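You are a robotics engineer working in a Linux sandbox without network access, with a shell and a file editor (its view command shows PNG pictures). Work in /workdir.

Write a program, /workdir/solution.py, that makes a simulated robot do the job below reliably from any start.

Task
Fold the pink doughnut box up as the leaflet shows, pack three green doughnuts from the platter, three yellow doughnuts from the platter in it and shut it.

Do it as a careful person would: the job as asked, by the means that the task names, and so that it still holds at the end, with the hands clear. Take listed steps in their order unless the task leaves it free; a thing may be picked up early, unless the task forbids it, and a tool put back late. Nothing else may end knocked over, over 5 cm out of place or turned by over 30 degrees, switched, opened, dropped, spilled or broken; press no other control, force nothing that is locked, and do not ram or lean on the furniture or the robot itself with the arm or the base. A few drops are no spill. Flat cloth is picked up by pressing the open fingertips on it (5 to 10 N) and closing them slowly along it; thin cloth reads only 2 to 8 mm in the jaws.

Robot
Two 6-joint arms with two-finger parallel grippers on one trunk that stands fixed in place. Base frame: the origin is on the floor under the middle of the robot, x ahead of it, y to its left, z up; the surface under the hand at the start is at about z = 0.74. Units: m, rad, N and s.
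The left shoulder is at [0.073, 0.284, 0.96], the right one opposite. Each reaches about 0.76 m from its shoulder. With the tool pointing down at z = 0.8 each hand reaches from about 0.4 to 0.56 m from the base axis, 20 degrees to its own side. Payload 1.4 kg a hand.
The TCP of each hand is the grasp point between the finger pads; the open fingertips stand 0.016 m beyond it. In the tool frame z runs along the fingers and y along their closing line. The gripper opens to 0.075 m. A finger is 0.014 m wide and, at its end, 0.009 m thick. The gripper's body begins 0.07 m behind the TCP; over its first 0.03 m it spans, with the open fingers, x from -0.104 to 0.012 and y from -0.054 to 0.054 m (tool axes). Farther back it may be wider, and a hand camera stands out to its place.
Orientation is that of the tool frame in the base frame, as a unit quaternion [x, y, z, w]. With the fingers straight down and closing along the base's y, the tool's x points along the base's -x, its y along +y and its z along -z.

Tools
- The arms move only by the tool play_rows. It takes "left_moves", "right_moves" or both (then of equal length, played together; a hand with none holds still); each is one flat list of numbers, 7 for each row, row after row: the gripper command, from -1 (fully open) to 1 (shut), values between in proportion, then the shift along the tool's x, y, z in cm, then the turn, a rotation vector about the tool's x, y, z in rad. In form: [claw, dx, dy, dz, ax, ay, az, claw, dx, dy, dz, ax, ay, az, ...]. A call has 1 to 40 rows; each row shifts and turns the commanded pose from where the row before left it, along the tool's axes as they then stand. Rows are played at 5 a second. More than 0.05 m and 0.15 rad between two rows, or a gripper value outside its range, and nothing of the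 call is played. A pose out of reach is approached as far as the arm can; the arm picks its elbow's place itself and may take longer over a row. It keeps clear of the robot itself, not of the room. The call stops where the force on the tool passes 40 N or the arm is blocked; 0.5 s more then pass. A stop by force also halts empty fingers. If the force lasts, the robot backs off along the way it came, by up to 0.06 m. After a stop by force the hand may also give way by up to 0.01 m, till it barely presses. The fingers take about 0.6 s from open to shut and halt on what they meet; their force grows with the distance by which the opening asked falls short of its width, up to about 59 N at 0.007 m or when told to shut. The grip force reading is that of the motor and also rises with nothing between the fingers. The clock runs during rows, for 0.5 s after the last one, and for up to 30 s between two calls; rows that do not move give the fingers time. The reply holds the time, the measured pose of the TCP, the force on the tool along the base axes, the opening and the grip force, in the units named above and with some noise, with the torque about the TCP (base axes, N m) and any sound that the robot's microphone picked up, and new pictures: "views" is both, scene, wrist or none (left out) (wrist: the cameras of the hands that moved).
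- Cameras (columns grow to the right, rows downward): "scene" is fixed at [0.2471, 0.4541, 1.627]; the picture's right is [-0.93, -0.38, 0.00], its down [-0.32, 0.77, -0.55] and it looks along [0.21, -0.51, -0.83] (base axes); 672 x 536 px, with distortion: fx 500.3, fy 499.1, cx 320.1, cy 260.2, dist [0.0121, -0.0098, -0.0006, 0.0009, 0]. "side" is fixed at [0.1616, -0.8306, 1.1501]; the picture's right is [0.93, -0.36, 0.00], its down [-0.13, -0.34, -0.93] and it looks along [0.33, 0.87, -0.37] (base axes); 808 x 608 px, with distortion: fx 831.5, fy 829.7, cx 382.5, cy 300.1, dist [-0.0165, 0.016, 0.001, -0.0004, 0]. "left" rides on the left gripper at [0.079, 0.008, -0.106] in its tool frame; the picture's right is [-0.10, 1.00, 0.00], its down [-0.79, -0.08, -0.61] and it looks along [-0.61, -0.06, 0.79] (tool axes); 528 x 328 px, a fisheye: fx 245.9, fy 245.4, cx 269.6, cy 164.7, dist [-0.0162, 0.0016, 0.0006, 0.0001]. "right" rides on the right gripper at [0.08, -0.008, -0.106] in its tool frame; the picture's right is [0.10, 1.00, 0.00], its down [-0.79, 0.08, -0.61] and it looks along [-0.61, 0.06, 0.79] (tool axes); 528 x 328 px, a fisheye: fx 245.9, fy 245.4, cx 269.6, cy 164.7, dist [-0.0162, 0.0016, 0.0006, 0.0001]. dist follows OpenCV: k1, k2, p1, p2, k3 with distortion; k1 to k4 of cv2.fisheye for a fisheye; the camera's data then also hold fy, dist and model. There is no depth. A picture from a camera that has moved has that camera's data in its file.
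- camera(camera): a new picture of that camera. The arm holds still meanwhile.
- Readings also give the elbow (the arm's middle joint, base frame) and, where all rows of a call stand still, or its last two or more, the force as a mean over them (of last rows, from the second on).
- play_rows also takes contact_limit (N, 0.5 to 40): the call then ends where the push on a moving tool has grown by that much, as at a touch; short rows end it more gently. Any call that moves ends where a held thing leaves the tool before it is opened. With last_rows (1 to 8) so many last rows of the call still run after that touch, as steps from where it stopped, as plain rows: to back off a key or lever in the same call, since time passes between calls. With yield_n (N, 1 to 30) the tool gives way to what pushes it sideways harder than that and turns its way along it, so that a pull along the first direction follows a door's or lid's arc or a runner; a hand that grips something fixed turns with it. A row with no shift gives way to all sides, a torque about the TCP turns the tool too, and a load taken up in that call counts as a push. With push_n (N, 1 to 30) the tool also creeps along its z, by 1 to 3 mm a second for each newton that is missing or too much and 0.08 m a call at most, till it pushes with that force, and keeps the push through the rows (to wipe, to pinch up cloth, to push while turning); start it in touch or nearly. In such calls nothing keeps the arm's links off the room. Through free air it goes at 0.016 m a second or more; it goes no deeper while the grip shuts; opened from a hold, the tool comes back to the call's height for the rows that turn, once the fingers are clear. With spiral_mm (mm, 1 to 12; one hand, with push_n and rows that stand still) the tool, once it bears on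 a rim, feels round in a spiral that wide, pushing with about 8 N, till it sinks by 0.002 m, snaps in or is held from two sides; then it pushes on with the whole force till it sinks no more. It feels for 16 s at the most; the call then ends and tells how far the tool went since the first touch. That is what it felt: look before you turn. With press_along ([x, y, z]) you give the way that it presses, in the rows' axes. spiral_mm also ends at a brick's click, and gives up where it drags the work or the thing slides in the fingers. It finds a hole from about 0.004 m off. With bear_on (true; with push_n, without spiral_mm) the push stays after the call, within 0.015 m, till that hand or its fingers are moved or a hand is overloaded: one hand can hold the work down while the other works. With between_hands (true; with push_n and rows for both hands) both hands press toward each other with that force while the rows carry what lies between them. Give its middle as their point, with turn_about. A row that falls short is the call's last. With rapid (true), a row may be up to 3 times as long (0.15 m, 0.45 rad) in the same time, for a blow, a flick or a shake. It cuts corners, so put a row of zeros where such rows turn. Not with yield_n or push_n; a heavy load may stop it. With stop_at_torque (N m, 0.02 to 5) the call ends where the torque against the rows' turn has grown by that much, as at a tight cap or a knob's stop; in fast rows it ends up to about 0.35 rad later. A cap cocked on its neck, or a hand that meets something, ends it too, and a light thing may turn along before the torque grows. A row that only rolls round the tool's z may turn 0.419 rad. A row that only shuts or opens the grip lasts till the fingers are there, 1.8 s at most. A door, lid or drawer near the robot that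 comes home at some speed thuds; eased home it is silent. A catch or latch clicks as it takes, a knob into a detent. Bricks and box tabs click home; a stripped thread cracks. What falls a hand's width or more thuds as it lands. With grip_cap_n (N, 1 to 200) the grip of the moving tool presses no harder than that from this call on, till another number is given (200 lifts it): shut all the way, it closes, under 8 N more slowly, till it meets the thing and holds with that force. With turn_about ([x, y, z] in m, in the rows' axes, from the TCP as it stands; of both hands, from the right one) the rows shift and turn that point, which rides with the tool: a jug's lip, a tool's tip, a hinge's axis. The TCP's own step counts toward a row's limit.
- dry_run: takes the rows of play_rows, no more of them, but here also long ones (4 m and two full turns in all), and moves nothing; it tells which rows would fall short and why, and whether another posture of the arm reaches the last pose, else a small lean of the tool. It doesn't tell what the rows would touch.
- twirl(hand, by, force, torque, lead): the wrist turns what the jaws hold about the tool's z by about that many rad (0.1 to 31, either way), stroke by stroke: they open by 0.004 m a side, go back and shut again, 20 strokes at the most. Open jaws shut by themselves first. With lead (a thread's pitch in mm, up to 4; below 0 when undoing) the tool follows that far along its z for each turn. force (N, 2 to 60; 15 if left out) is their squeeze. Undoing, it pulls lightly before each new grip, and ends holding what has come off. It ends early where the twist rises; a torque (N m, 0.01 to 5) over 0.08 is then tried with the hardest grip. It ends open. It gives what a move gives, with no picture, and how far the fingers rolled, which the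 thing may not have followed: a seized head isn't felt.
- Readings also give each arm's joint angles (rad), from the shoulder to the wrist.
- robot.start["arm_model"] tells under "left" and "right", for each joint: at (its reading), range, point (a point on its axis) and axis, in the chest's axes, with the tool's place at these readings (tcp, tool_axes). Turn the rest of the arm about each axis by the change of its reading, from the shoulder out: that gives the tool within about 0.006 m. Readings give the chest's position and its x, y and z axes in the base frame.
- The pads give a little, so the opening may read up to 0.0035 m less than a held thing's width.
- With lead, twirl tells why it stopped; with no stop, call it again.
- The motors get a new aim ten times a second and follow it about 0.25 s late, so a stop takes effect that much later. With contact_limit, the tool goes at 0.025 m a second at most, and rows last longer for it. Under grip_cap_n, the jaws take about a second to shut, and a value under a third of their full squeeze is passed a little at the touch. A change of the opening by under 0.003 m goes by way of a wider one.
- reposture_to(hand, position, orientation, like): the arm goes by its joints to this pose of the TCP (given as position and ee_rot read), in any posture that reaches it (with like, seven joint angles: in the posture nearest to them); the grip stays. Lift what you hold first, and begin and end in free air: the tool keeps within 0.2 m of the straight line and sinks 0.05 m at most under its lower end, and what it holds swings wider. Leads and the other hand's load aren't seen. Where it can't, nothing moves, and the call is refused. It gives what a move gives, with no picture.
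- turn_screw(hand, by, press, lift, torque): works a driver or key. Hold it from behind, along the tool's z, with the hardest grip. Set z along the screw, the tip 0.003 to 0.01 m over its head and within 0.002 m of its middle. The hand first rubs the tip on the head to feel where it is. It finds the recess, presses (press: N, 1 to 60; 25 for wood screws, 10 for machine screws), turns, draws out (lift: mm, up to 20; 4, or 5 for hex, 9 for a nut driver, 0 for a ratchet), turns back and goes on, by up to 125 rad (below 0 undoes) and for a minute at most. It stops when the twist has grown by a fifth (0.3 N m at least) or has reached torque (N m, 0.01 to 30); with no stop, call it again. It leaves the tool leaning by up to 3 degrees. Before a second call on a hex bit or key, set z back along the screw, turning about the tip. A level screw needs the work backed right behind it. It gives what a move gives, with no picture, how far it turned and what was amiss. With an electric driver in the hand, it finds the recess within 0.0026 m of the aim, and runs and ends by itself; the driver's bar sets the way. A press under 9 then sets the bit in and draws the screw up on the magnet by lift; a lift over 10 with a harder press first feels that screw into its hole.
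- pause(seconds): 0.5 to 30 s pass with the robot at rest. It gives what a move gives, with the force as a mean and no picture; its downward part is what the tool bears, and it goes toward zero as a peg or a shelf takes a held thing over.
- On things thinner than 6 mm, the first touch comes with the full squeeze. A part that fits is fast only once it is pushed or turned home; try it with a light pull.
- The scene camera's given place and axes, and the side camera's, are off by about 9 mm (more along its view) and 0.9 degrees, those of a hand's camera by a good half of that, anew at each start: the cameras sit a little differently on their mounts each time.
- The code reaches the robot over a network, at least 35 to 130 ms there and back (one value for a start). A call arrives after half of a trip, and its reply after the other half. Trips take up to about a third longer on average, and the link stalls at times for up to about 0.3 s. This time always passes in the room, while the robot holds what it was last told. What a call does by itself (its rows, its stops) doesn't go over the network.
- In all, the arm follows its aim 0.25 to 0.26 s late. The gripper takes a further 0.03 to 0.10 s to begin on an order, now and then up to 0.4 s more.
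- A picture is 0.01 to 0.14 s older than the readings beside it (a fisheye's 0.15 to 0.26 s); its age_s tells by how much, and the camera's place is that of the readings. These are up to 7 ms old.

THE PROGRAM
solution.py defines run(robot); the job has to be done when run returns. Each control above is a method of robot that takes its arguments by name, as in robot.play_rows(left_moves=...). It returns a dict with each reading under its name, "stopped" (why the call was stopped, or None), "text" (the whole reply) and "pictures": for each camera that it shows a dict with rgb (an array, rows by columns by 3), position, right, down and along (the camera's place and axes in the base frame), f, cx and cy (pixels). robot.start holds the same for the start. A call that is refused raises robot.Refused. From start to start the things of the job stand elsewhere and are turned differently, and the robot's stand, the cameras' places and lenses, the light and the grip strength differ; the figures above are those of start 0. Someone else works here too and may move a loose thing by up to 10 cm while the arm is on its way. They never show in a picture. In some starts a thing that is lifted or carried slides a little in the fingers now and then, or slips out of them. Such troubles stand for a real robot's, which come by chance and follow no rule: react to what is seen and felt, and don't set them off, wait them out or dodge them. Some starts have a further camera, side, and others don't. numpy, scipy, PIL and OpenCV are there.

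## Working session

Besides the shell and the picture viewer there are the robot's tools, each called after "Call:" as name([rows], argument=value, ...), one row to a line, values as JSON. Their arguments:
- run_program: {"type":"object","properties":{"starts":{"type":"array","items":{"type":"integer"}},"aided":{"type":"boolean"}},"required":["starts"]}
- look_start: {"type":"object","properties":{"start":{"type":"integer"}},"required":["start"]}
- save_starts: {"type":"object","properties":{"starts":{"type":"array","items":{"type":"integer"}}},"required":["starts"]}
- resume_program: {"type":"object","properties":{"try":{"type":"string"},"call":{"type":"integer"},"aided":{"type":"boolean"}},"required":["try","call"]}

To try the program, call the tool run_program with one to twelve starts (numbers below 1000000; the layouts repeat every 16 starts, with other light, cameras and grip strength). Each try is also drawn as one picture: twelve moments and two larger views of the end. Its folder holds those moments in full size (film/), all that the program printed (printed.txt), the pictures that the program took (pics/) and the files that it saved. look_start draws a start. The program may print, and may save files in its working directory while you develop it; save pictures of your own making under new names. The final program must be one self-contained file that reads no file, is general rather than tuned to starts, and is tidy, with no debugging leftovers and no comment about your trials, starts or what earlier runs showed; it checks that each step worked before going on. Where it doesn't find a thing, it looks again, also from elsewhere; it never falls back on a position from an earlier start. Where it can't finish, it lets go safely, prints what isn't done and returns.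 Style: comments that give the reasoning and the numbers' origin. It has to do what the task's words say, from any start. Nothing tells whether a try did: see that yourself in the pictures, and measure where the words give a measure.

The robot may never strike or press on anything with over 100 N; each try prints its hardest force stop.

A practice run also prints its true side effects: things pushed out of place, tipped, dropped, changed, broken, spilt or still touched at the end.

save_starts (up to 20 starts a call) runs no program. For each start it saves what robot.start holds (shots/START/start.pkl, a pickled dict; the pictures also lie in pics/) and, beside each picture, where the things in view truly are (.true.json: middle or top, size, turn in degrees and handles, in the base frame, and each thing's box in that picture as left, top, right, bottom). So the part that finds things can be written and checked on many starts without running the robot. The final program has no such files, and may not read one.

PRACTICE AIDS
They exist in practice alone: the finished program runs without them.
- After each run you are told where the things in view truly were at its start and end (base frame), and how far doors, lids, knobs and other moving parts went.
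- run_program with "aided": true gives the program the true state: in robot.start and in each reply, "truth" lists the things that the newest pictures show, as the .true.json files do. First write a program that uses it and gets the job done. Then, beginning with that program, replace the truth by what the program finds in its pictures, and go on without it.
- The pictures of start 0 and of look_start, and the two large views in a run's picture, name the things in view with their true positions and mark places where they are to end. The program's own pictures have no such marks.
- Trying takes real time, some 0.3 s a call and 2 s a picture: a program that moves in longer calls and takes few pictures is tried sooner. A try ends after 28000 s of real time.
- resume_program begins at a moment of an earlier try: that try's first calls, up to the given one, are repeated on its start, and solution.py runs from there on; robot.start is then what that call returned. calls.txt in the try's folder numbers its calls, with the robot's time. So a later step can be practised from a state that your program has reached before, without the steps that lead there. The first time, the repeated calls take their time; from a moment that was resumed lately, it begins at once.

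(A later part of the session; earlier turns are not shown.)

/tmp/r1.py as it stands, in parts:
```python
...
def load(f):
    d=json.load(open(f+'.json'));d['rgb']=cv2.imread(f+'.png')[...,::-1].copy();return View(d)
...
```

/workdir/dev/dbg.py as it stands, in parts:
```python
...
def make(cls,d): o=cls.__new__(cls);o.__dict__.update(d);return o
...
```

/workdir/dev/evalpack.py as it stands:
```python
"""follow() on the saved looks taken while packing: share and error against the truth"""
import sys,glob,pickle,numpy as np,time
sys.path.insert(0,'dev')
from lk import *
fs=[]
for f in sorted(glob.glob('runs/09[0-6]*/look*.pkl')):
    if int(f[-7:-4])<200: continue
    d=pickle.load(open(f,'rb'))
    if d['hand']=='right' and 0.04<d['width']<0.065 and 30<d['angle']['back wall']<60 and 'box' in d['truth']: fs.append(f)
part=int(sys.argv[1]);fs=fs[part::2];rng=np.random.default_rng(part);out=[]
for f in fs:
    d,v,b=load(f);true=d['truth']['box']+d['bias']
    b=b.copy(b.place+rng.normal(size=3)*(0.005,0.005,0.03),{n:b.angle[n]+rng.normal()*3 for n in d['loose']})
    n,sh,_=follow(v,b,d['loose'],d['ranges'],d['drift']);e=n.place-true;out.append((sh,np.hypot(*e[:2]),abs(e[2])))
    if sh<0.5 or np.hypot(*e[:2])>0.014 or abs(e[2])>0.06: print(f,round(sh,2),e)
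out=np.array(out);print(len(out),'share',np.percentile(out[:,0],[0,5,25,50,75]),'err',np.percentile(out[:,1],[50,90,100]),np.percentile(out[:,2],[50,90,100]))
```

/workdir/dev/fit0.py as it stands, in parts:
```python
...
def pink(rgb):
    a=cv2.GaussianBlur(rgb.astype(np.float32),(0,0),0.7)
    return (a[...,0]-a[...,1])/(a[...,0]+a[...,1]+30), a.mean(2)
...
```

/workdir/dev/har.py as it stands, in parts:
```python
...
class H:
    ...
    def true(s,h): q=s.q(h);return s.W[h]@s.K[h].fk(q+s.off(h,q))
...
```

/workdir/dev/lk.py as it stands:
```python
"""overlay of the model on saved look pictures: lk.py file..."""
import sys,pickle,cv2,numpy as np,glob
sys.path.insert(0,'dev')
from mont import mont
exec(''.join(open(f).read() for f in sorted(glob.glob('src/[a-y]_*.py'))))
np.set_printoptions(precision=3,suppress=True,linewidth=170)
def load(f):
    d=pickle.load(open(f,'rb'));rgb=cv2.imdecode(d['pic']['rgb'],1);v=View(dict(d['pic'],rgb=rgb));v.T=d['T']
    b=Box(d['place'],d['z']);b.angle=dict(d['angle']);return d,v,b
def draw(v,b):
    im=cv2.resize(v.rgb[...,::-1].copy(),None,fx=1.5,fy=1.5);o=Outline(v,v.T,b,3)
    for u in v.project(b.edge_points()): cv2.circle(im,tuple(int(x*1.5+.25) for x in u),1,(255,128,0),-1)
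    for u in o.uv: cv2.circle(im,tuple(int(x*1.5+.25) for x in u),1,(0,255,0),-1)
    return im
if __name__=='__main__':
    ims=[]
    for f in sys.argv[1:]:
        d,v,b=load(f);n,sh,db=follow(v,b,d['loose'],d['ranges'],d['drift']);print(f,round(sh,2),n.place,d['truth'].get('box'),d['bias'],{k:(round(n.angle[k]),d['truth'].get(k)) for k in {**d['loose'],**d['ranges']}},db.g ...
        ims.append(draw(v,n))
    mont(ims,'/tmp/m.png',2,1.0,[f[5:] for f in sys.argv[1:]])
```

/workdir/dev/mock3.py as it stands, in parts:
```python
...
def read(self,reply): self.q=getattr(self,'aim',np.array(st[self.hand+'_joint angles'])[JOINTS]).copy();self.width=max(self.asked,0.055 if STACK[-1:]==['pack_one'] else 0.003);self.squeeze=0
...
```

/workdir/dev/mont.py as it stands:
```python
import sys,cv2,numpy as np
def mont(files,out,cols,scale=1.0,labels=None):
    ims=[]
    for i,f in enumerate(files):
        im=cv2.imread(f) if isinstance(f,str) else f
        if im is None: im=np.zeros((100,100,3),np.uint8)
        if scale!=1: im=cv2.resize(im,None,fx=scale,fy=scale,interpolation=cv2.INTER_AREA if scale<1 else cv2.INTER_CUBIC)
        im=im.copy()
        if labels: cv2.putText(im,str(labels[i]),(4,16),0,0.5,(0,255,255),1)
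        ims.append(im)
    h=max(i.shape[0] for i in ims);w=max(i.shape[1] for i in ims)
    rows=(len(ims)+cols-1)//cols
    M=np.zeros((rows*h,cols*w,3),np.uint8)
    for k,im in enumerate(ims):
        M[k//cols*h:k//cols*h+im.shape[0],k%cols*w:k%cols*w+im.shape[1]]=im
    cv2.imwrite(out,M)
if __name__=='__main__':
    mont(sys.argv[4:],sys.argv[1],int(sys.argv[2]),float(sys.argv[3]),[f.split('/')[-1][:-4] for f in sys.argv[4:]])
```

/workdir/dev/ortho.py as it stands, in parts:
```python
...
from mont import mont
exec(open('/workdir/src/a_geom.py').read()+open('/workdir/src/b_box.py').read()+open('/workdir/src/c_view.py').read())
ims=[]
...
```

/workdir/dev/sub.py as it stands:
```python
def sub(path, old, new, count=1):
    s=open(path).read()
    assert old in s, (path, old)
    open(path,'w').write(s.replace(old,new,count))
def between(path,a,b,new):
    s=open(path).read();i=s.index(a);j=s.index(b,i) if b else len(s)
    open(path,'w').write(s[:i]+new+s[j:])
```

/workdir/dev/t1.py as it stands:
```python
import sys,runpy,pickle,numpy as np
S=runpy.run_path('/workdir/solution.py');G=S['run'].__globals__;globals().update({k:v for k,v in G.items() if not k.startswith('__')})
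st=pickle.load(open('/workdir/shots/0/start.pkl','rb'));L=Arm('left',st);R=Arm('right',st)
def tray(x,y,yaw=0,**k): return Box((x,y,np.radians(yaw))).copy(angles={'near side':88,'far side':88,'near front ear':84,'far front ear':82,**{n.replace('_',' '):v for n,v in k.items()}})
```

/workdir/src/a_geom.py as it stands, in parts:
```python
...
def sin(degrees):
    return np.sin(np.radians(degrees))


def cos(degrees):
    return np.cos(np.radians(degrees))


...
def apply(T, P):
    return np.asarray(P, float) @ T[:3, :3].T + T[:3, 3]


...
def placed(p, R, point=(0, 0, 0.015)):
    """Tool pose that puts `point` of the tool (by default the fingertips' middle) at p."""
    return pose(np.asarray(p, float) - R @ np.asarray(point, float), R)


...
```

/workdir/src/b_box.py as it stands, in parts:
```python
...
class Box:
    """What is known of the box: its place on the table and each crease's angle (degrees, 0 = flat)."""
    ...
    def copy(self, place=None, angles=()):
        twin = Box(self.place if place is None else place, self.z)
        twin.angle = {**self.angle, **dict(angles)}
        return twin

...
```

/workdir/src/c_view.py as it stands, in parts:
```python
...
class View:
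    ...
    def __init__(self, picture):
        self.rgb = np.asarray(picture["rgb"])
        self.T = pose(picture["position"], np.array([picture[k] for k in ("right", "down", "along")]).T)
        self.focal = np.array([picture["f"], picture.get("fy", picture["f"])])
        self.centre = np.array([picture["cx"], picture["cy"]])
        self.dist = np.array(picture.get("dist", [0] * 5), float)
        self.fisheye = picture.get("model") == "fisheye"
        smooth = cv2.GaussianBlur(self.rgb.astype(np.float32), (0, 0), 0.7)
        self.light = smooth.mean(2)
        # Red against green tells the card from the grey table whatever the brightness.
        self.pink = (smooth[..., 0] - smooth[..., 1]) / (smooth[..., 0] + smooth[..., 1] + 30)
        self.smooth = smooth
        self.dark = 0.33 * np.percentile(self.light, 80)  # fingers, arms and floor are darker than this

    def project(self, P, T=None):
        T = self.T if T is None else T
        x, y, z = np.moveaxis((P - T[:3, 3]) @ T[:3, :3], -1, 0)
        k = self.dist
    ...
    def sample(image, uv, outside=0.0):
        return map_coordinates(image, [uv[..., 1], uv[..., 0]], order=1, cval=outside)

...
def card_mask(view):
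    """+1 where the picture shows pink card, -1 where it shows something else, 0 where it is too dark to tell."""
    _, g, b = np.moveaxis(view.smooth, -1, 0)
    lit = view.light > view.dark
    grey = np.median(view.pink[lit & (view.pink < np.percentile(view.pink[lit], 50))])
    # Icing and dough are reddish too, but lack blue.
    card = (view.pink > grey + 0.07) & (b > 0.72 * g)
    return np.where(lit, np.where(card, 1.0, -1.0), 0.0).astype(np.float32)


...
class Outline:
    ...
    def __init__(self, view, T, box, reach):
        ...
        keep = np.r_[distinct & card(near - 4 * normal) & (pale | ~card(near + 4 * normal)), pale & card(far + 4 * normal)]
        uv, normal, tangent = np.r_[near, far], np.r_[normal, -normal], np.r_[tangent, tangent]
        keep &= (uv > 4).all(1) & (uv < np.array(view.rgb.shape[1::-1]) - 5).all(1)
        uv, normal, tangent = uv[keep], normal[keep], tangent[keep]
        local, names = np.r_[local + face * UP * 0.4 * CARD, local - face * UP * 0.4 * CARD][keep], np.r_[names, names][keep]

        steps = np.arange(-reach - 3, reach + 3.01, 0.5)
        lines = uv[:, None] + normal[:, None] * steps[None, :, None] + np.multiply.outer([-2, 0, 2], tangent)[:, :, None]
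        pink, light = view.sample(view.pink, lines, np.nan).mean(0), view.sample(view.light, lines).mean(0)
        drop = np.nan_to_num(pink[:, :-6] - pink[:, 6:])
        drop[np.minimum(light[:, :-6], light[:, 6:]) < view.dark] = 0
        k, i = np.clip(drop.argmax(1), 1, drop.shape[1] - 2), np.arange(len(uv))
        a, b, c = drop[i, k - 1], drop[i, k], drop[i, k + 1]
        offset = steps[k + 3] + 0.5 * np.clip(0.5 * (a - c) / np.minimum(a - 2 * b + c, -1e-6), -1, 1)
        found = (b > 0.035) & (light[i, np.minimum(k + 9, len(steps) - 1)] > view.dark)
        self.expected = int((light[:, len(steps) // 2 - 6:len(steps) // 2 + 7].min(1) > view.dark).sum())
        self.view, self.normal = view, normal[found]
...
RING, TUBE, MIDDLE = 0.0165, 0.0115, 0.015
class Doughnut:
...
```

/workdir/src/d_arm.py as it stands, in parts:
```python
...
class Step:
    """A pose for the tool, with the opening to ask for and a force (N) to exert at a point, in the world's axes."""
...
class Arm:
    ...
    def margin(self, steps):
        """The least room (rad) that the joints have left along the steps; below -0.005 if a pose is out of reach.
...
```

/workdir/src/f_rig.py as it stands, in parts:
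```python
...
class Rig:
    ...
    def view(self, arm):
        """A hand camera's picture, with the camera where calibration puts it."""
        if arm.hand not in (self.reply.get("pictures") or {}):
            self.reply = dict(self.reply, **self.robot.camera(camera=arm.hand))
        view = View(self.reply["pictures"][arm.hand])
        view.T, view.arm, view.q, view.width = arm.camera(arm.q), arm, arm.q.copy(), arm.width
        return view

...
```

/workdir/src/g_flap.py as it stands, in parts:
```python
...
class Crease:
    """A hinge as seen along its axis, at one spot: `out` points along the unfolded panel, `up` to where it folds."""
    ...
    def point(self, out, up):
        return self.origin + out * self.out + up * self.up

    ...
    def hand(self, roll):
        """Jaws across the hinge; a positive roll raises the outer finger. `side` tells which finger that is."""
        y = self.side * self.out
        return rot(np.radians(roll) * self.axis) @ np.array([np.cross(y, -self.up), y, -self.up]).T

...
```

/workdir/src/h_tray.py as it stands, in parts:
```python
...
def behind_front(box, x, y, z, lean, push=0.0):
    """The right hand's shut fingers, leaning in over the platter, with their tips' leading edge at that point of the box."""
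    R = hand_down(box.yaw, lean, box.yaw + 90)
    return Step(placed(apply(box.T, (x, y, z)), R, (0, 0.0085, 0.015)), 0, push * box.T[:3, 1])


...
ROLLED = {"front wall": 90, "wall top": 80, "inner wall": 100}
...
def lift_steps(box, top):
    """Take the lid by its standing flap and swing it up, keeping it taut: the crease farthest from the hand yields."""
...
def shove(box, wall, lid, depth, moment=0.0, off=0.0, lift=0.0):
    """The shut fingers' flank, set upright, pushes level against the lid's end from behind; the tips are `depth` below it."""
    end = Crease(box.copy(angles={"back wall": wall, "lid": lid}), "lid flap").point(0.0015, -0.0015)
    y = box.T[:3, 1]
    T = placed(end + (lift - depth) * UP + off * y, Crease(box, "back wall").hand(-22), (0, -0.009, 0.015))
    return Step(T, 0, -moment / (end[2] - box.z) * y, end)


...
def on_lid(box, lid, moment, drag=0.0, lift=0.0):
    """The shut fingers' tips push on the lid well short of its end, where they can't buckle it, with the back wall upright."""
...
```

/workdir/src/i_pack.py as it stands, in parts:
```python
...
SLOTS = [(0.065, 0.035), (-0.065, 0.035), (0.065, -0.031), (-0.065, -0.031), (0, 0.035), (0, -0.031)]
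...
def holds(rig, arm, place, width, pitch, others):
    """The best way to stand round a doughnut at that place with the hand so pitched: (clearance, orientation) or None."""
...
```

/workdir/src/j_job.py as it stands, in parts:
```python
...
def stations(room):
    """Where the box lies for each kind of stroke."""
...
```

View /tmp/m.png

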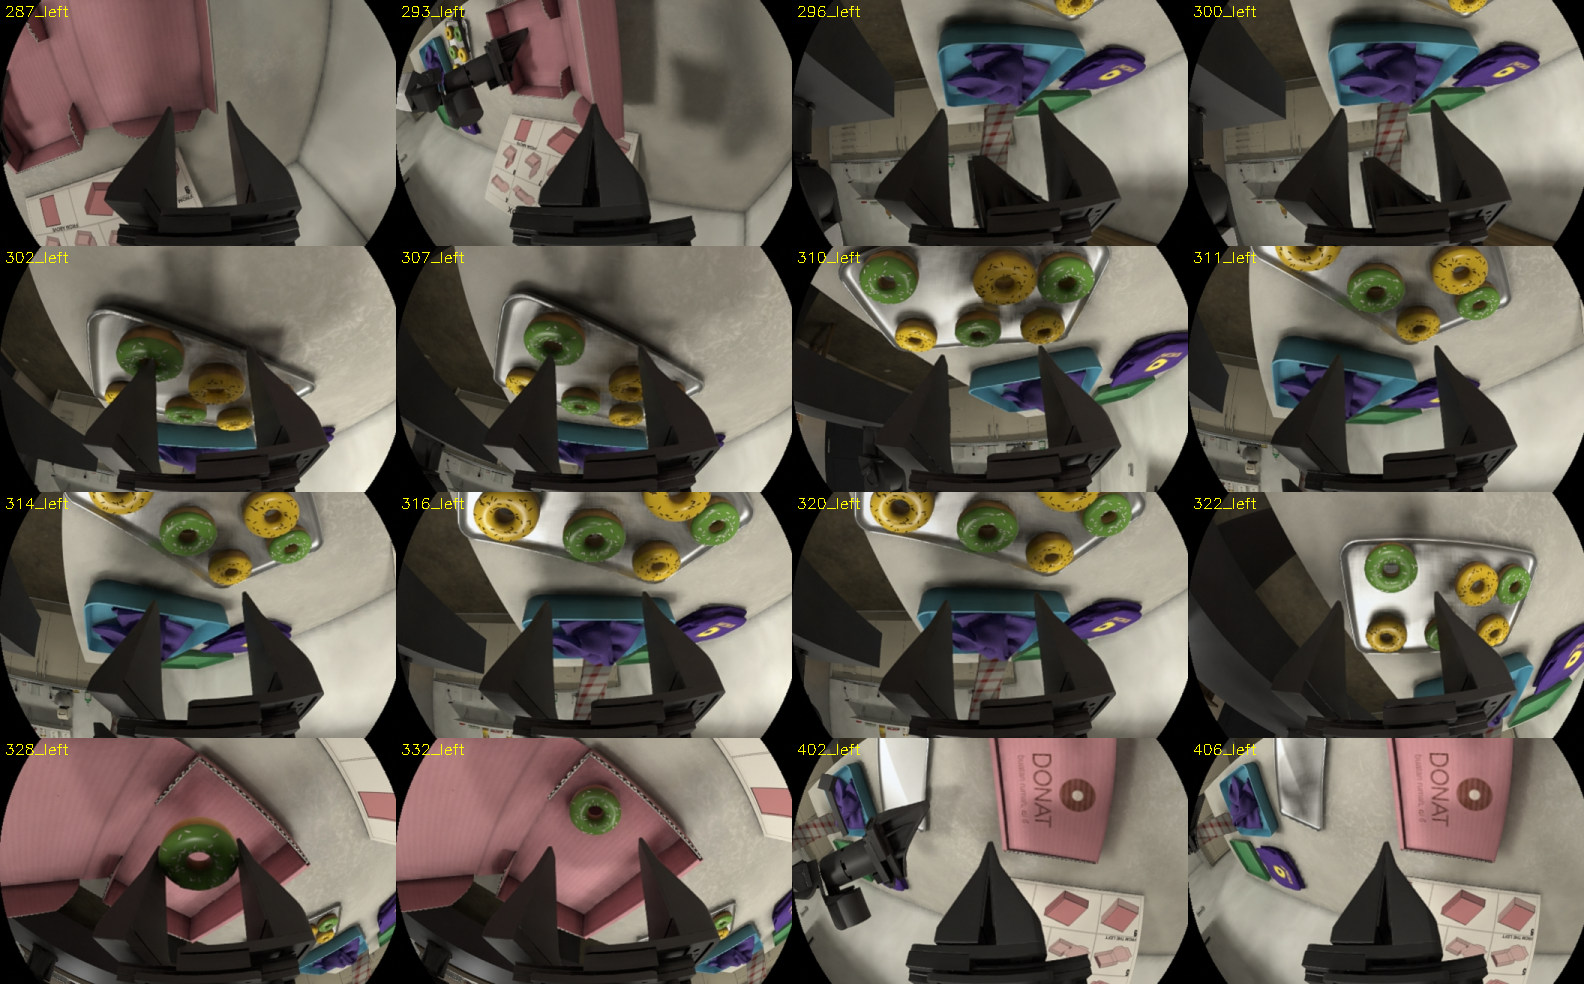

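```bash
cd /workdir; cat > /tmp/r3.py <<'E'
exec(open('/workdir/dev/t1.py').read())
held={**ROLLED, **dict.fromkeys(["near side", "far side", "near front ear", "far front ear"], 90)}
ang={**held,'near back ear':84,'far back ear':84,'near wing':85,'far wing':85,'lid flap':74}
class Rm:
    def inside_rim(s,P): return -np.ones(np.shape(P)[:-1])
class Rg: pass
g=Rg();g.room=Rm();g.failed_grips=[]
for x in (0.35,0.37,0.39,0.417):
  for y in (0.06,0.08,0.1,0.12,0.14,0.16):
    b0=Box((x,y,0)).copy(angles=ang);b=b0.copy(angles={'back wall':40});g.box=b
    lift=L.margin(sum(lift_steps(b0,52),[])[::3])
    sh=L.margin([shove(b,a,0,0.02,0.42) for a in (17,50,90)]+[shove(b,45,0,0.018,lift=0.09)])
    ol=L.margin([on_lid(b,a,0.42) for a in (4,30,60,80)]+[on_lid(b,90,1.1,-0.2),on_lid(b,90,0,lift=0.14)])
    ca=max(L.margin([Step(placed(Crease(b,n,0,s).point(0,0.027+u),Crease(b,n,0,s).hand(0))) for u in (0,0.06)]) for n in ('far side',) for s in (1,-1))
    br=R.margin([behind_front(b,0,-0.0835,0.042,35),behind_front(b,0,-0.11,0.09,35),behind_front(b,0,-0.064,0.076,45,3),behind_front(b,0,-0.16,0.12,45)])
    o=[]
    for k,s in enumerate(SLOTS):
        others=[Doughnut('g',apply(b.T,(*t,MIDDLE))) for t in SLOTS[:k]]
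        w=[(p,holds(g,R,apply(b.T,(*s,MIDDLE)),0.064,p,others)) for p in (0,10,20,30)]
        o.append('/'.join('--' if h is None else f'{h[0]*1e3:.0f}' for p,h in w))
    print(x,y,f'lift{lift:.2f} shove{sh:.2f} lid{ol:.2f} carry{ca:.2f} brace{br:.2f}',*o)
E
time python3 /tmp/r3.py; python3 - <<'E'
import json,numpy as np
for n in range(16):
    th=sum([json.load(open(f'/workdir/shots/{n}/pics/000_{c}.true.json'))['things'] for c in('right','left','scene')],[])
    p=[t for t in th if t['name']=='platter'][0];a=np.radians(p['yaw'])
    print(n,p['centre'][:2],p['yaw'],'platter_y %.3f'%(p['centre'][1]+0.122*abs(np.cos(a))+0.082*abs(np.sin(a))))
E
```

```text
0.35 0.06 lift-0.01 shove0.21 lid0.25 carry0.25 brace0.25 --/--/3/6 6/2/-0/1 1/-1/-0/4 1/-1/-1/-1 13/14/13/13 1/-1/-0/2
0.35 0.08 lift-0.06 shove0.18 lid0.25 carry0.25 brace0.25 --/--/3/6 6/2/-0/1 1/-1/-0/4 1/-1/-1/-1 11/14/13/13 1/-1/-0/2
0.35 0.1 lift0.01 shove0.15 lid0.25 carry0.25 brace0.25 --/--/3/6 6/2/-0/1 -1/-1/-0/0 1/-1/-1/-1 3/--/13/13 1/-1/-0/2
0.35 0.12 lift0.08 shove0.12 lid0.25 carry0.25 brace0.25 --/--/--/6 6/2/-0/1 -1/--/-1/0 1/-1/-1/-1 --/--/13/13 -1/-1/-0/2
0.35 0.14 lift0.15 shove0.08 lid0.25 carry0.25 brace0.25 --/--/--/6 2/--/-0/1 --/--/-1/-1 1/-1/-1/-1 --/--/13/13 -1/-1/-0/0
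0.35 0.16 lift0.23 shove0.05 lid0.25 carry0.25 brace0.25 --/--/--/1 --/--/-0/1 --/--/-1/-1 -1/-1/-1/-1 --/--/--/12 -1/-1/-1/0
0.37 0.06 lift-0.01 shove0.18 lid0.25 carry0.20 brace0.25 --/--/3/6 6/2/-0/1 1/-1/-0/4 1/-1/-1/-1 13/14/13/13 1/-1/-0/2
0.37 0.08 lift-0.00 shove0.16 lid0.25 carry0.25 brace0.25 --/--/3/6 6/2/-0/1 1/-1/-0/4 1/-1/-1/-1 3/14/13/13 1/-1/-0/2
0.37 0.1 lift-0.02 shove0.12 lid0.25 carry0.25 brace0.25 --/--/--/6 6/2/-0/1 -1/--/-1/0 1/-1/-1/-1 --/--/13/13 -1/-1/-0/2
0.37 0.12 lift0.05 shove0.09 lid0.25 carry0.25 brace0.25 --/--/--/6 6/2/-0/1 --/--/-1/-1 1/-1/-1/-1 --/--/13/13 -1/-1/-0/0
0.37 0.14 lift0.13 shove0.06 lid0.25 carry0.25 brace0.25 --/--/--/6 --/--/-0/1 --/--/-1/-1 1/-1/-1/-1 --/--/--/13 -1/-1/-1/0
0.37 0.16 lift0.20 shove0.02 lid0.25 carry0.25 brace0.25 --/--/--/-- --/--/-0/1 --/--/--/-1 -1/-1/-1/-1 --/--/--/12 --/--/-1/-1
0.39 0.06 lift-0.01 shove0.16 lid0.25 carry0.07 brace0.25 --/--/3/6 6/2/-0/1 1/-1/-0/4 1/-1/-1/-1 3/14/13/13 1/-1/-0/2
0.39 0.08 lift-0.01 shove0.13 lid0.25 carry0.15 brace0.25 --/--/--/6 6/2/-0/1 -1/--/-1/0 1/-1/-1/-1 --/--/13/13 -1/-1/-0/2
0.39 0.1 lift-0.00 shove0.09 lid0.25 carry0.23 brace0.25 --/--/--/6 6/2/-0/1 --/--/-1/0 1/-1/-1/-1 --/--/13/13 -1/-1/-0/2
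0.39 0.12 lift0.02 shove0.06 lid0.25 carry0.25 brace0.25 --/--/--/6 2/--/-0/1 --/--/-1/-1 1/-1/-1/-1 --/--/13/13 -1/-1/-0/0
0.39 0.14 lift0.09 shove0.02 lid0.25 carry0.25 brace0.25 --/--/--/-- --/--/-0/1 --/--/--/-1 -1/-1/-1/-1 --/--/--/12 --/--/-1/0
0.39 0.16 lift0.17 shove-0.00 lid0.25 carry0.25 brace0.25 --/--/--/-- --/--/-1/1 --/--/--/-1 -1/-1/-1/-1 --/--/--/2 --/--/-1/-1
0.417 0.06 lift-0.02 shove0.10 lid0.25 carry0.09 brace0.25 --/--/--/6 6/2/-0/1 -1/--/-1/0 1/-1/-1/-1 --/--/13/13 1/-1/-0/2
0.417 0.08 lift-0.01 shove0.07 lid0.25 carry0.13 brace0.25 --/--/--/6 6/2/-0/1 --/--/-1/0 1/-1/-1/-1 --/--/13/13 1/-1/-0/2
0.417 0.1 lift-0.01 shove0.04 lid0.25 carry0.17 brace0.25 --/--/--/6 2/--/-0/1 --/--/-1/-1 1/-1/-1/-1 --/--/13/13 -1/-1/-0/0
0.417 0.12 lift-0.00 shove-0.00 lid0.25 carry0.20 brace0.25 --/--/--/-- --/--/-0/1 --/--/--/-1 -1/-1/-1/-1 --/--/--/12 --/--/-1/0
0.417 0.14 lift0.03 shove-0.01 lid0.25 carry0.24 brace0.25 --/--/--/-- --/--/-0/1 --/--/--/-1 -1/-1/-1/-1 --/--/--/2 --/--/-1/-1
0.417 0.16 lift0.10 shove-0.01 lid0.25 carry0.25 brace0.25 --/--/--/-- --/--/--/-1 --/--/--/-1 -1/-1/-1/-1 --/--/--/-1 --/--/-1/-1
0 [0.49, -0.311] -107.0 platter_y -0.197
real	3m26.652s
user	3m26.709s
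sys	0m0.088s
Traceback (most recent call last):
  File "<stdin>", line 4, in <module>
IndexError: list index out of range
```

```bash
cd /workdir; cat > /tmp/r4.py <<'E'
exec(open('/workdir/dev/t1.py').read())
import glob
seen={}
for f in sorted(glob.glob('runs/09*/state0.pkl')):
    n=int(f.split('start')[1].split('/')[0])%16;d=pickle.load(open(f,'rb'));r=make(Room,d['room']);seen[n]=r
for n,r in sorted(seen.items()): print(n,f'front {r.front:.3f} back {r.back:.3f} platter',r.platter[:2,3],f'{r.platter_y:.3f}',np.array(stations(r)['packing']))
E
python3 /tmp/r4.py
```

```text
0 front 0.312 back 0.692 platter [ 0.492 -0.319] -0.204 [0.417 0.093 0.   ]
1 front 0.192 back 0.556 platter [ 0.42  -0.042] 0.044 [0.37  0.154 0.   ]
2 front 0.200 back 0.584 platter [ 0.372 -0.153] -0.020 [0.37 0.14 0.  ]
3 front 0.160 back 0.552 platter [ 0.405 -0.222] -0.096 [0.37 0.14 0.  ]
4 front 0.244 back 0.624 platter [ 0.488 -0.243] -0.119 [0.37 0.14 0.  ]
5 front 0.192 back 0.563 platter [ 0.345 -0.122] 0.025 [0.37 0.14 0.  ]
6 front 0.180 back 0.564 platter [ 0.371 -0.084] 0.011 [0.37 0.14 0.  ]
7 front 0.200 back 0.560 platter [ 0.407 -0.088] 0.012 [0.37 0.14 0.  ]
8 front 0.244 back 0.616 platter [ 0.376 -0.056] 0.083 [0.37  0.193 0.   ]
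9 front 0.192 back 0.568 platter [ 0.343 -0.219] -0.106 [0.37 0.14 0.  ]
10 front 0.244 back 0.640 platter [ 0.458 -0.232] -0.122 [0.37 0.14 0.  ]
11 front 0.148 back 0.512 platter [ 0.342 -0.1  ] -0.016 [0.37 0.14 0.  ]Traceback (most recent call last):
  File "/tmp/r4.py", line 6, in <module>
    for n,r in sorted(seen.items()): print(n,f'front {r.front:.3f} back {r.back:.3f} platter',r.platter[:2,3],f'{r.platter_y:.3f}',np.array(stations(r)['packing']))
                                                                                              ^^^^^^^^^
AttributeError: 'Room' object has no attribute 'platter'. Did you mean: 'platter_y'?
```

```bash
cd /workdir; sed -e 's/^for x in (0.35,0.37,0.39,0.417):/for x in (0.31,0.33):/' -e 's/for y in (0.06,0.08,0.1,0.12,0.14,0.16):/for y in (0.08,0.11,0.135,0.155,0.19):/' /tmp/r3.py > /tmp/r5.py; python3 /tmp/r5.py & python3 - <<'E'
exec(open('/workdir/dev/t1.py').read())
import glob
seen={}
for f in sorted(glob.glob('runs/0[89]*/state0.pkl')):
    n=int(f.split('start')[1].split('/')[0])%16;d=pickle.load(open(f,'rb'));r=make(Room,d['room'])
    if n>11: print(f,n,r.front,r.back,d['room'].get('platter_y') or r.platter_y)
E
wait
```

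```text
0.31 0.08 lift-0.02 shove0.20 lid0.25 carry0.25 brace0.25 -1/-0/3/6 6/-1/-1/-1 -1/-1/-0/4 1/-1/-1/-1 13/14/13/13 1/-1/-0/2
0.31 0.11 lift0.08 shove0.16 lid0.25 carry0.25 brace0.25 --/--/3/6 6/-1/-1/-1 -1/-1/-0/4 1/-1/-1/-1 11/14/13/13 1/-1/-0/2
0.31 0.135 lift0.17 shove0.12 lid0.25 carry0.25 brace0.25 --/--/-0/6 6/-1/-1/-1 -1/-1/-1/0 1/-1/-1/-1 3/--/13/13 1/-1/-0/2
0.31 0.155 lift0.25 shove0.09 lid0.25 carry0.25 brace0.25 --/--/--/6 6/--/-1/-1 -1/--/-1/-1 1/-1/-1/-1 --/--/13/13 -1/-1/-0/0
0.31 0.19 lift0.25 shove0.04 lid0.25 carry0.25 brace0.25 --/--/--/1 --/--/-1/-1 --/--/-1/-1 -1/-1/-1/-1 --/--/--/2 -1/--/-1/-1
0.33 0.08 lift-0.04 shove0.19 lid0.25 carry0.25 brace0.25 --/--/3/6 6/2/-1/1 -1/-1/-0/4 1/-1/-1/-1 13/14/13/13 1/-1/-0/2
0.33 0.11 lift0.07 shove0.15 lid0.25 carry0.25 brace0.25 --/--/3/6 6/2/-1/1 -1/-1/-0/0 1/-1/-1/-1 3/14/13/13 1/-1/-0/2
0.33 0.135 lift0.16 shove0.11 lid0.25 carry0.25 brace0.25 --/--/--/6 6/2/-1/1 -1/--/-1/0 1/-1/-1/-1 --/--/13/13 -1/-1/-0/0
0.33 0.155 lift0.23 shove0.08 lid0.25 carry0.25 brace0.25 --/--/--/6 2/--/-1/1 --/--/-1/-1 1/-1/-1/-1 --/--/13/13 -1/-1/-0/0
0.33 0.19 lift0.25 shove0.02 lid0.25 carry0.25 brace0.25 --/--/--/-- --/--/-1/-1 --/--/--/-1 -1/-1/-1/-1 --/--/--/2 --/--/-1/-1Traceback (most recent call last):
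  File "<stdin>", line 6, in <module>
  File "/workdir/solution.py", line 759, in platter_y
    return self.platter[1, 3] + np.abs(self.platter[1, :2]) @ RIM
           ^^^^^^^^^^^^
AttributeError: 'Room' object has no attribute 'platter'. Did you mean: 'platter_y'?
```

```bash
cd /workdir; cat > /tmp/r6.py <<'E'
import sys,glob,pickle,numpy as np
sys.path.insert(0,'dev')
from lk import *
rows=[]
for r in sorted(glob.glob('runs/09[0-6]*')):
    for hand in('left','right'):
        for f in sorted(glob.glob(r+'/look*.pkl'))[::-1]:
            d=pickle.load(open(f,'rb'))
            if d['hand']==hand and (hand=='left' or 0.04<d['width']<0.065): break
        else: continue
        d,v,b=load(f);_,g,bl=np.moveaxis(v.smooth,-1,0);q=(bl/(g+1))[v.light>v.dark]
        rows.append((np.median(q),f,hand))
rows.sort();print([round(float(r[0]),2) for r in rows[::6]])
rs=[r for r in rows if r[2]=='right'];ims=[]
for m,f,h in rs[:4]+rs[-2:]+[r for r in rows if r[2]=='left'][:2]:
    d,v,b=load(f);_,g,bl=np.moveaxis(v.smooth,-1,0);im=v.rgb[...,::-1].copy();im[(bl<0.72*m*g)]=(255,0,0);ims.append(im);print(f,m)
mont(ims,'/tmp/m.png',3,0.9)
E
python3 /tmp/r6.py
```

```text
[0.83, 0.86, 0.88, 0.89, 0.9, 0.9, 0.9, 0.91, 0.91, 0.92, 0.92, 0.92, 0.93, 0.95, 0.96]
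runs/093_start217/look272.pkl 0.83223957
runs/094_start258/look282.pkl 0.84424937
runs/090_start192/look313.pkl 0.8494698
runs/096_start1001/look271.pkl 0.86147934
runs/090_start179/look262.pkl 0.9553201
runs/094_start266/look287.pkl 0.97469205
runs/090_start167/look273.pkl 0.85265464
runs/094_start273/look394.pkl 0.85896647
```

View /tmp/m.png

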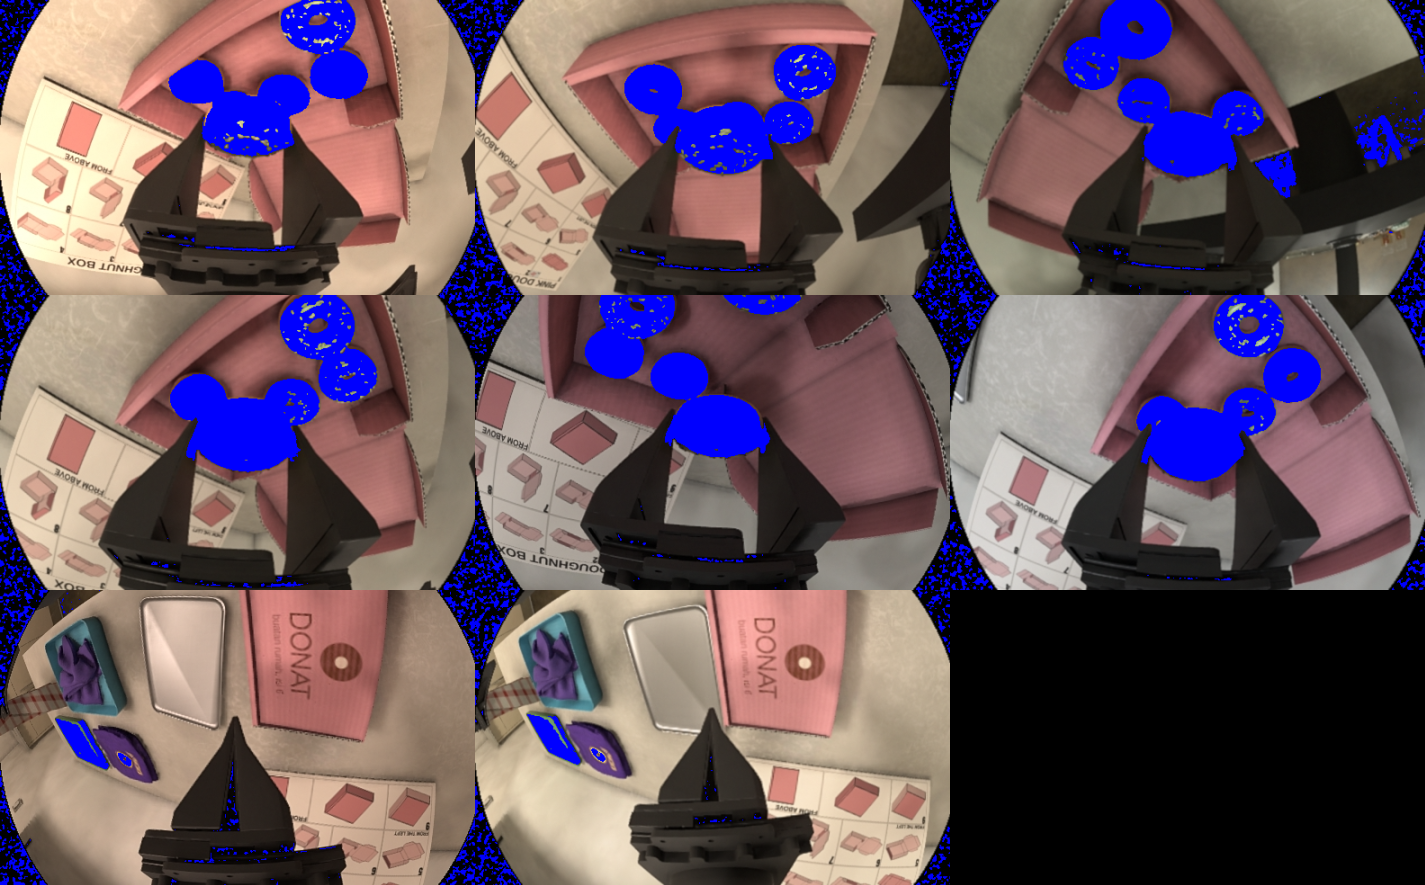

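```bash
cd /workdir; cp -r src dev/src_v1; python3 - <<'E'
import sys;sys.path.insert(0,'dev')
from sub import *
sub('src/c_view.py','''        self.dark = 0.33 * np.percentile(self.light, 80)  # fingers, arms and floor are darker than this
''','''        self.dark = 0.33 * np.percentile(self.light, 80)  # fingers, arms and floor are darker than this
        # Icing and dough lack blue. They hide the box as the fingers do, so for its sake they count as dark.
        blue = smooth[..., 2] / (smooth[..., 1] + 1)
        self.bare = self.light * (blue > 0.72 * np.median(blue[self.light > self.dark]))
''')
sub('src/c_view.py','''    """+1 where the picture shows pink card, -1 where it shows something else, 0 where it is too dark to tell."""
    _, g, b = np.moveaxis(view.smooth, -1, 0)
    lit = view.light > view.dark
    grey = np.median(view.pink[lit & (view.pink < np.percentile(view.pink[lit], 50))])
    # Icing and dough are reddish too, but lack blue.
    card = (view.pink > grey + 0.07) & (b > 0.72 * g)
    return np.where(lit, np.where(card, 1.0, -1.0), 0.0).astype(np.float32)
''','''    """+1 where the picture shows pink card, -1 where it shows none, 0 where there is no telling."""
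    lit = view.bare > view.dark
    grey = np.median(view.pink[lit & (view.pink < np.percentile(view.pink[lit], 50))])
    return np.where(lit, np.where(view.pink > grey + 0.07, 1.0, -1.0), 0.0).astype(np.float32)
''')
sub('src/c_view.py','view.sample(view.light, lines).mean(0)','view.sample(view.bare, lines).mean(0)')
E
export OMP_NUM_THREADS=1 OPENBLAS_NUM_THREADS=1; time (python3 dev/evalpack.py 0 & python3 dev/evalpack.py 1; wait)
```

```text
runs/090_start192/look263.pkl 0.36 [ 0.004  0.003 -0.013]
runs/090_start208/look283.pkl 0.48 [-0.005  0.001 -0.009]
runs/091_start177/look293.pkl 0.46 [-0.001  0.006  0.007]
runs/093_start181/look274.pkl 0.48 [ 0.001  0.005 -0.001]
runs/094_start258/look225.pkl 0.51 [0.01  0.023 0.008]
runs/094_start272/look247.pkl 0.35 [ 0.007  0.004 -0.025]
runs/094_start273/look331.pkl 0.48 [-0.001  0.003 -0.001]
runs/096_start1001/look261.pkl 0.48 [-0.003  0.005 -0.005]
109 share [0.347 0.481 0.641 0.723 0.764] err [0.005 0.007 0.025] [0.006 0.018 0.026]
runs/091_start240/look223.pkl 0.48 [ 0.002  0.003 -0.014]
runs/093_start224/look265.pkl 0.5 [ 0.     0.004 -0.003]
runs/094_start258/look224.pkl 0.26 [-0.016  0.004 -0.062]
110 share [0.257 0.56  0.665 0.716 0.764] err [0.004 0.006 0.017] [0.006 0.017 0.062]
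real	1m51.562s
user	3m38.285s
sys	0m0.651s
```

```bash
cd /workdir; cut -c1-190 runs/094_start258/log.txt | sed -n '1,6p;/DONE 6/,$p'; python3 - <<'E'
import glob,pickle,numpy as np
np.set_printoptions(precision=3,suppress=True,linewidth=200)
for f in sorted(glob.glob('/workdir/runs/09[3-6]*/state0.pkl')):
    d=pickle.load(open(f,'rb'));print(f[14:-11],d['rest'].get('bias'),d['rest']['misfits'].max().round(1),'L',d['left']['fitted'][:6],'R',d['right']['fitted'][:6])
E
```

```text
  room 0.200/0.2 0.584/0.584 misfits [0.5 0.7 1.  0.9 0.9 0.6 0.7 0.5 1.  0.7 0.3] z0.7391
    nuts 15 6 in true
DONE 0 prepare call 16 t74 cpu22
    look 23 1.00 dns=4
  16 pinch ns>16 at[399,189,-164] ns=17
  23 fold ns>52 at[404,188,-150] ns=52
DONE 6 crease_lid call 200 t814 cpu157
  200 carry  at[372,139,-5]
  206 lift_back  at[374,146,-14] bw=18
  212 raise_back  at[372,148,-10] bw=42
DONE 7 fold_back call 217 t894 cpu166
    nuts 219 6 in true
    look 224 0.22 off[11,14,54]
    look 225 0.52 off[10,23,8]
    nuts 230 6 in y[50,19] true y[56,36,14]
  217 pack_one  at[380,170,-1]
    nuts 231 6 in y[50,19] true y[56,36,14]
    look 236 0.74 off[2,12,-19]
    nuts 240 6 in g[-74,36] y[50,19] true g[-64,43,14] y[57,37,14]
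  230 pack_one  at[375,163,-10] bw=40
    nuts 241 6 in g[-74,36] y[50,19] true g[-64,43,14] y[57,37,14]
    nuts 250 6 in g[-71,-26] g[-74,36] y[50,19] true g[-64,43,14] g[-73,-25,14] y[57,37,14]
  240 pack_one  at[368,152,7]
    nuts 251 6 in g[-71,-26] g[-74,36] y[50,19] true g[-64,43,14] g[-73,-25,14] y[57,37,14]
    nuts 260 6 in g[-60,45] y[-6,39] y[57,38] g[-71,-26] true g[-63,42,14] g[-73,-26,14] y[57,36,14] y[-8,37,14]
  250 pack_one  at[367,154,2]
    nuts 261 6 in g[-60,45] y[-6,39] y[57,38] g[-71,-26] true g[-63,42,14] g[-73,-26,14] y[57,36,14] y[-8,37,14]
    look 266 0.70 off[6,6,2]
    nuts 270 6 in g[-56,48] y[0,41] y[71,-22] y[66,40] g[-71,-26] true g[-63,42,14] g[-74,-26,14] y[56,37,14] y[-9,37,14] y[61,-24,14]
  260 pack_one  at[372,158,11]
    nuts 271 6 in g[-56,48] y[0,41] y[71,-22] y[66,40] g[-71,-26] true g[-63,42,14] g[-74,-26,14] y[56,37,14] y[-9,37,14] y[61,-24,14]
  TXT 273 right hand out of reach, approached as far as the arm can: row 1 (row 1: the arm would meet the robot's body; short by 0.005 m and 0.0 rad)
    273 pack_one r[-82,-313,33] e[0,0,0] F[0,0,0] w70.4 box[1,-8,-2]
    nuts 275 6 in g[-56,48] y[0,41] y[71,-22] y[66,40] g[-71,-26] true g[-63,42,14] g[-74,-26,14] y[56,37,14] y[-9,37,14] y[61,-24,14]
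  270 pack_one  at[372,158,11]
    nuts 277 6 in g[-56,48] y[0,41] y[71,-22] y[66,40] g[-71,-26] true g[-63,42,14] g[-74,-26,14] y[56,37,14] y[-9,37,14] y[61,-24,14]
    look 282 0.59
    nuts 286 6 in g[-73,-24] g[-63,43] g[0,-30] y[74,-24] y[-7,35] y[56,35] true g[-63,42,14] g[-74,-26,14] g[-1,-31,14] y[56,37,14] y[-8,37,14] y[74,-21,14]
  275 pack_one  at[374,152,9]
DONE 8 pack call 286 t1090 cpu197
  286 shut  at[375,149,1]
    look 305 0.84 lf71/88
DONE 9 shut_lid call 305 t1151 cpu201
093_start181 [-0.01  -0.     0.002] 0.8 L [-0.01  -0.011  0.006  0.027 -0.022 -0.024] R [-0.002 -0.025  0.028  0.009 -0.023  0.04 ]
093_start184 [-0.006 -0.003 -0.003] 1.2 L [-0.    -0.017  0.008  0.01   0.018  0.146] R [ 0.005 -0.025  0.022 -0.011 -0.    -0.006]
093_start200 [-0.008 -0.004 -0.003] 1.0 L [-0.001 -0.021  0.01   0.012  0.019  0.151] R [ 0.008 -0.027  0.026 -0.012 -0.002 -0.001]
093_start217 [-0.009 -0.002 -0.011] 1.1 L [ 0.015 -0.017  0.009  0.018  0.015 -0.061] R [-0.001 -0.01   0.003  0.026 -0.021 -0.03 ]
093_start224 [ 0.008 -0.009 -0.012] 0.8 L [ 0.04  -0.015  0.    -0.065  0.048 -0.031] R [-0.018 -0.016  0.005 -0.027 -0.023 -0.059]
093_start255 [-0.001  0.011  0.026] 1.4 L [-0.027 -0.012  0.007  0.003 -0.009 -0.041] R [ 0.011 -0.025  0.011 -0.053 -0.04   0.014]
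093_start257 [-0.007 -0.006 -0.006] 1.0 L [-0.012 -0.017  0.011  0.009 -0.052  0.014] R [ 0.002 -0.036  0.046 -0.016  0.011  0.003]
093_start261 [-0.011 -0.001  0.002] 0.9 L [-0.009 -0.014  0.01   0.025 -0.023 -0.021] R [-0.002 -0.029  0.035  0.005 -0.024  0.039]
094_start258 [-0.003  0.012  0.044] 1.0 L [-0.045 -0.021  0.018  0.001 -0.027 -0.037] R [ 0.025 -0.022  0.01  -0.073 -0.03   0.028]
094_start259 [-0.003 -0.013 -0.033] 1.0 L [ 0.042 -0.02   0.005 -0.028  0.008  0.001] R [-0.053 -0.015  0.027  0.052 -0.029  0.036]
094_start260 [-0.006  0.01   0.021] 1.0 L [-0.024 -0.016  0.011  0.029  0.009 -0.022] R [ 0.037 -0.013 -0.004 -0.028  0.003 -0.035]
094_start262 [-0.022  0.005  0.021] 1.2 L [-0.028 -0.018  0.021  0.06  -0.044 -0.141] R [ 0.024 -0.02   0.013  0.027  0.021  0.11 ]
094_start263 [-0.007  0.021  0.059] 0.9 L [-0.048 -0.023  0.017  0.026  0.04  -0.012] R [ 0.063 -0.024  0.013 -0.117 -0.001  0.022]
094_start264 [-0.007 -0.003 -0.   ] 1.1 L [-0.003 -0.021  0.012  0.009  0.019  0.151] R [ 0.008 -0.025  0.023 -0.012  0.002  0.002]
094_start266 [-0.006  0.003  0.019] 1.1 L [-0.004 -0.019  0.014  0.013  0.02   0.037] R [ 0.026 -0.02   0.013 -0.025  0.02  -0.037]
094_start271 [-0.001  0.01   0.026] 1.2 L [-0.027 -0.011  0.009  0.002 -0.01  -0.043] R [ 0.011 -0.02   0.005 -0.049 -0.04   0.013]
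094_start272 [ 0.007 -0.008 -0.01 ] 1.1 L [ 0.038 -0.015  0.001 -0.065  0.048 -0.031] R [-0.017 -0.016  0.006 -0.027 -0.02  -0.055]
094_start273 [-0.008 -0.005 -0.005] 1.0 L [-0.013 -0.019  0.014  0.008 -0.052  0.014] R [ 0.005 -0.031  0.039 -0.008  0.011  0.006]
096_start1001 [-0.009 -0.003 -0.012] 1.0 L [ 0.018 -0.018  0.013  0.014  0.015 -0.061] R [-0.002 -0.014  0.01   0.021 -0.02  -0.025]
096_start1003 [-0.013  0.002  0.017] 0.9 L [-0.023 -0.02   0.02   0.032 -0.015  0.023] R [ 0.033 -0.007 -0.004  0.002  0.017 -0.056]
096_start1008 [ 0.008 -0.008 -0.011] 1.2 L [ 0.037 -0.012  0.001 -0.065  0.049 -0.03 ] R [-0.016 -0.014  0.004 -0.028 -0.02  -0.059]
096_start288 [ 0.007 -0.008 -0.009] 1.0 L [ 0.038 -0.018  0.004 -0.065  0.047 -0.026] R [-0.015 -0.015  0.005 -0.026 -0.017 -0.058]
```

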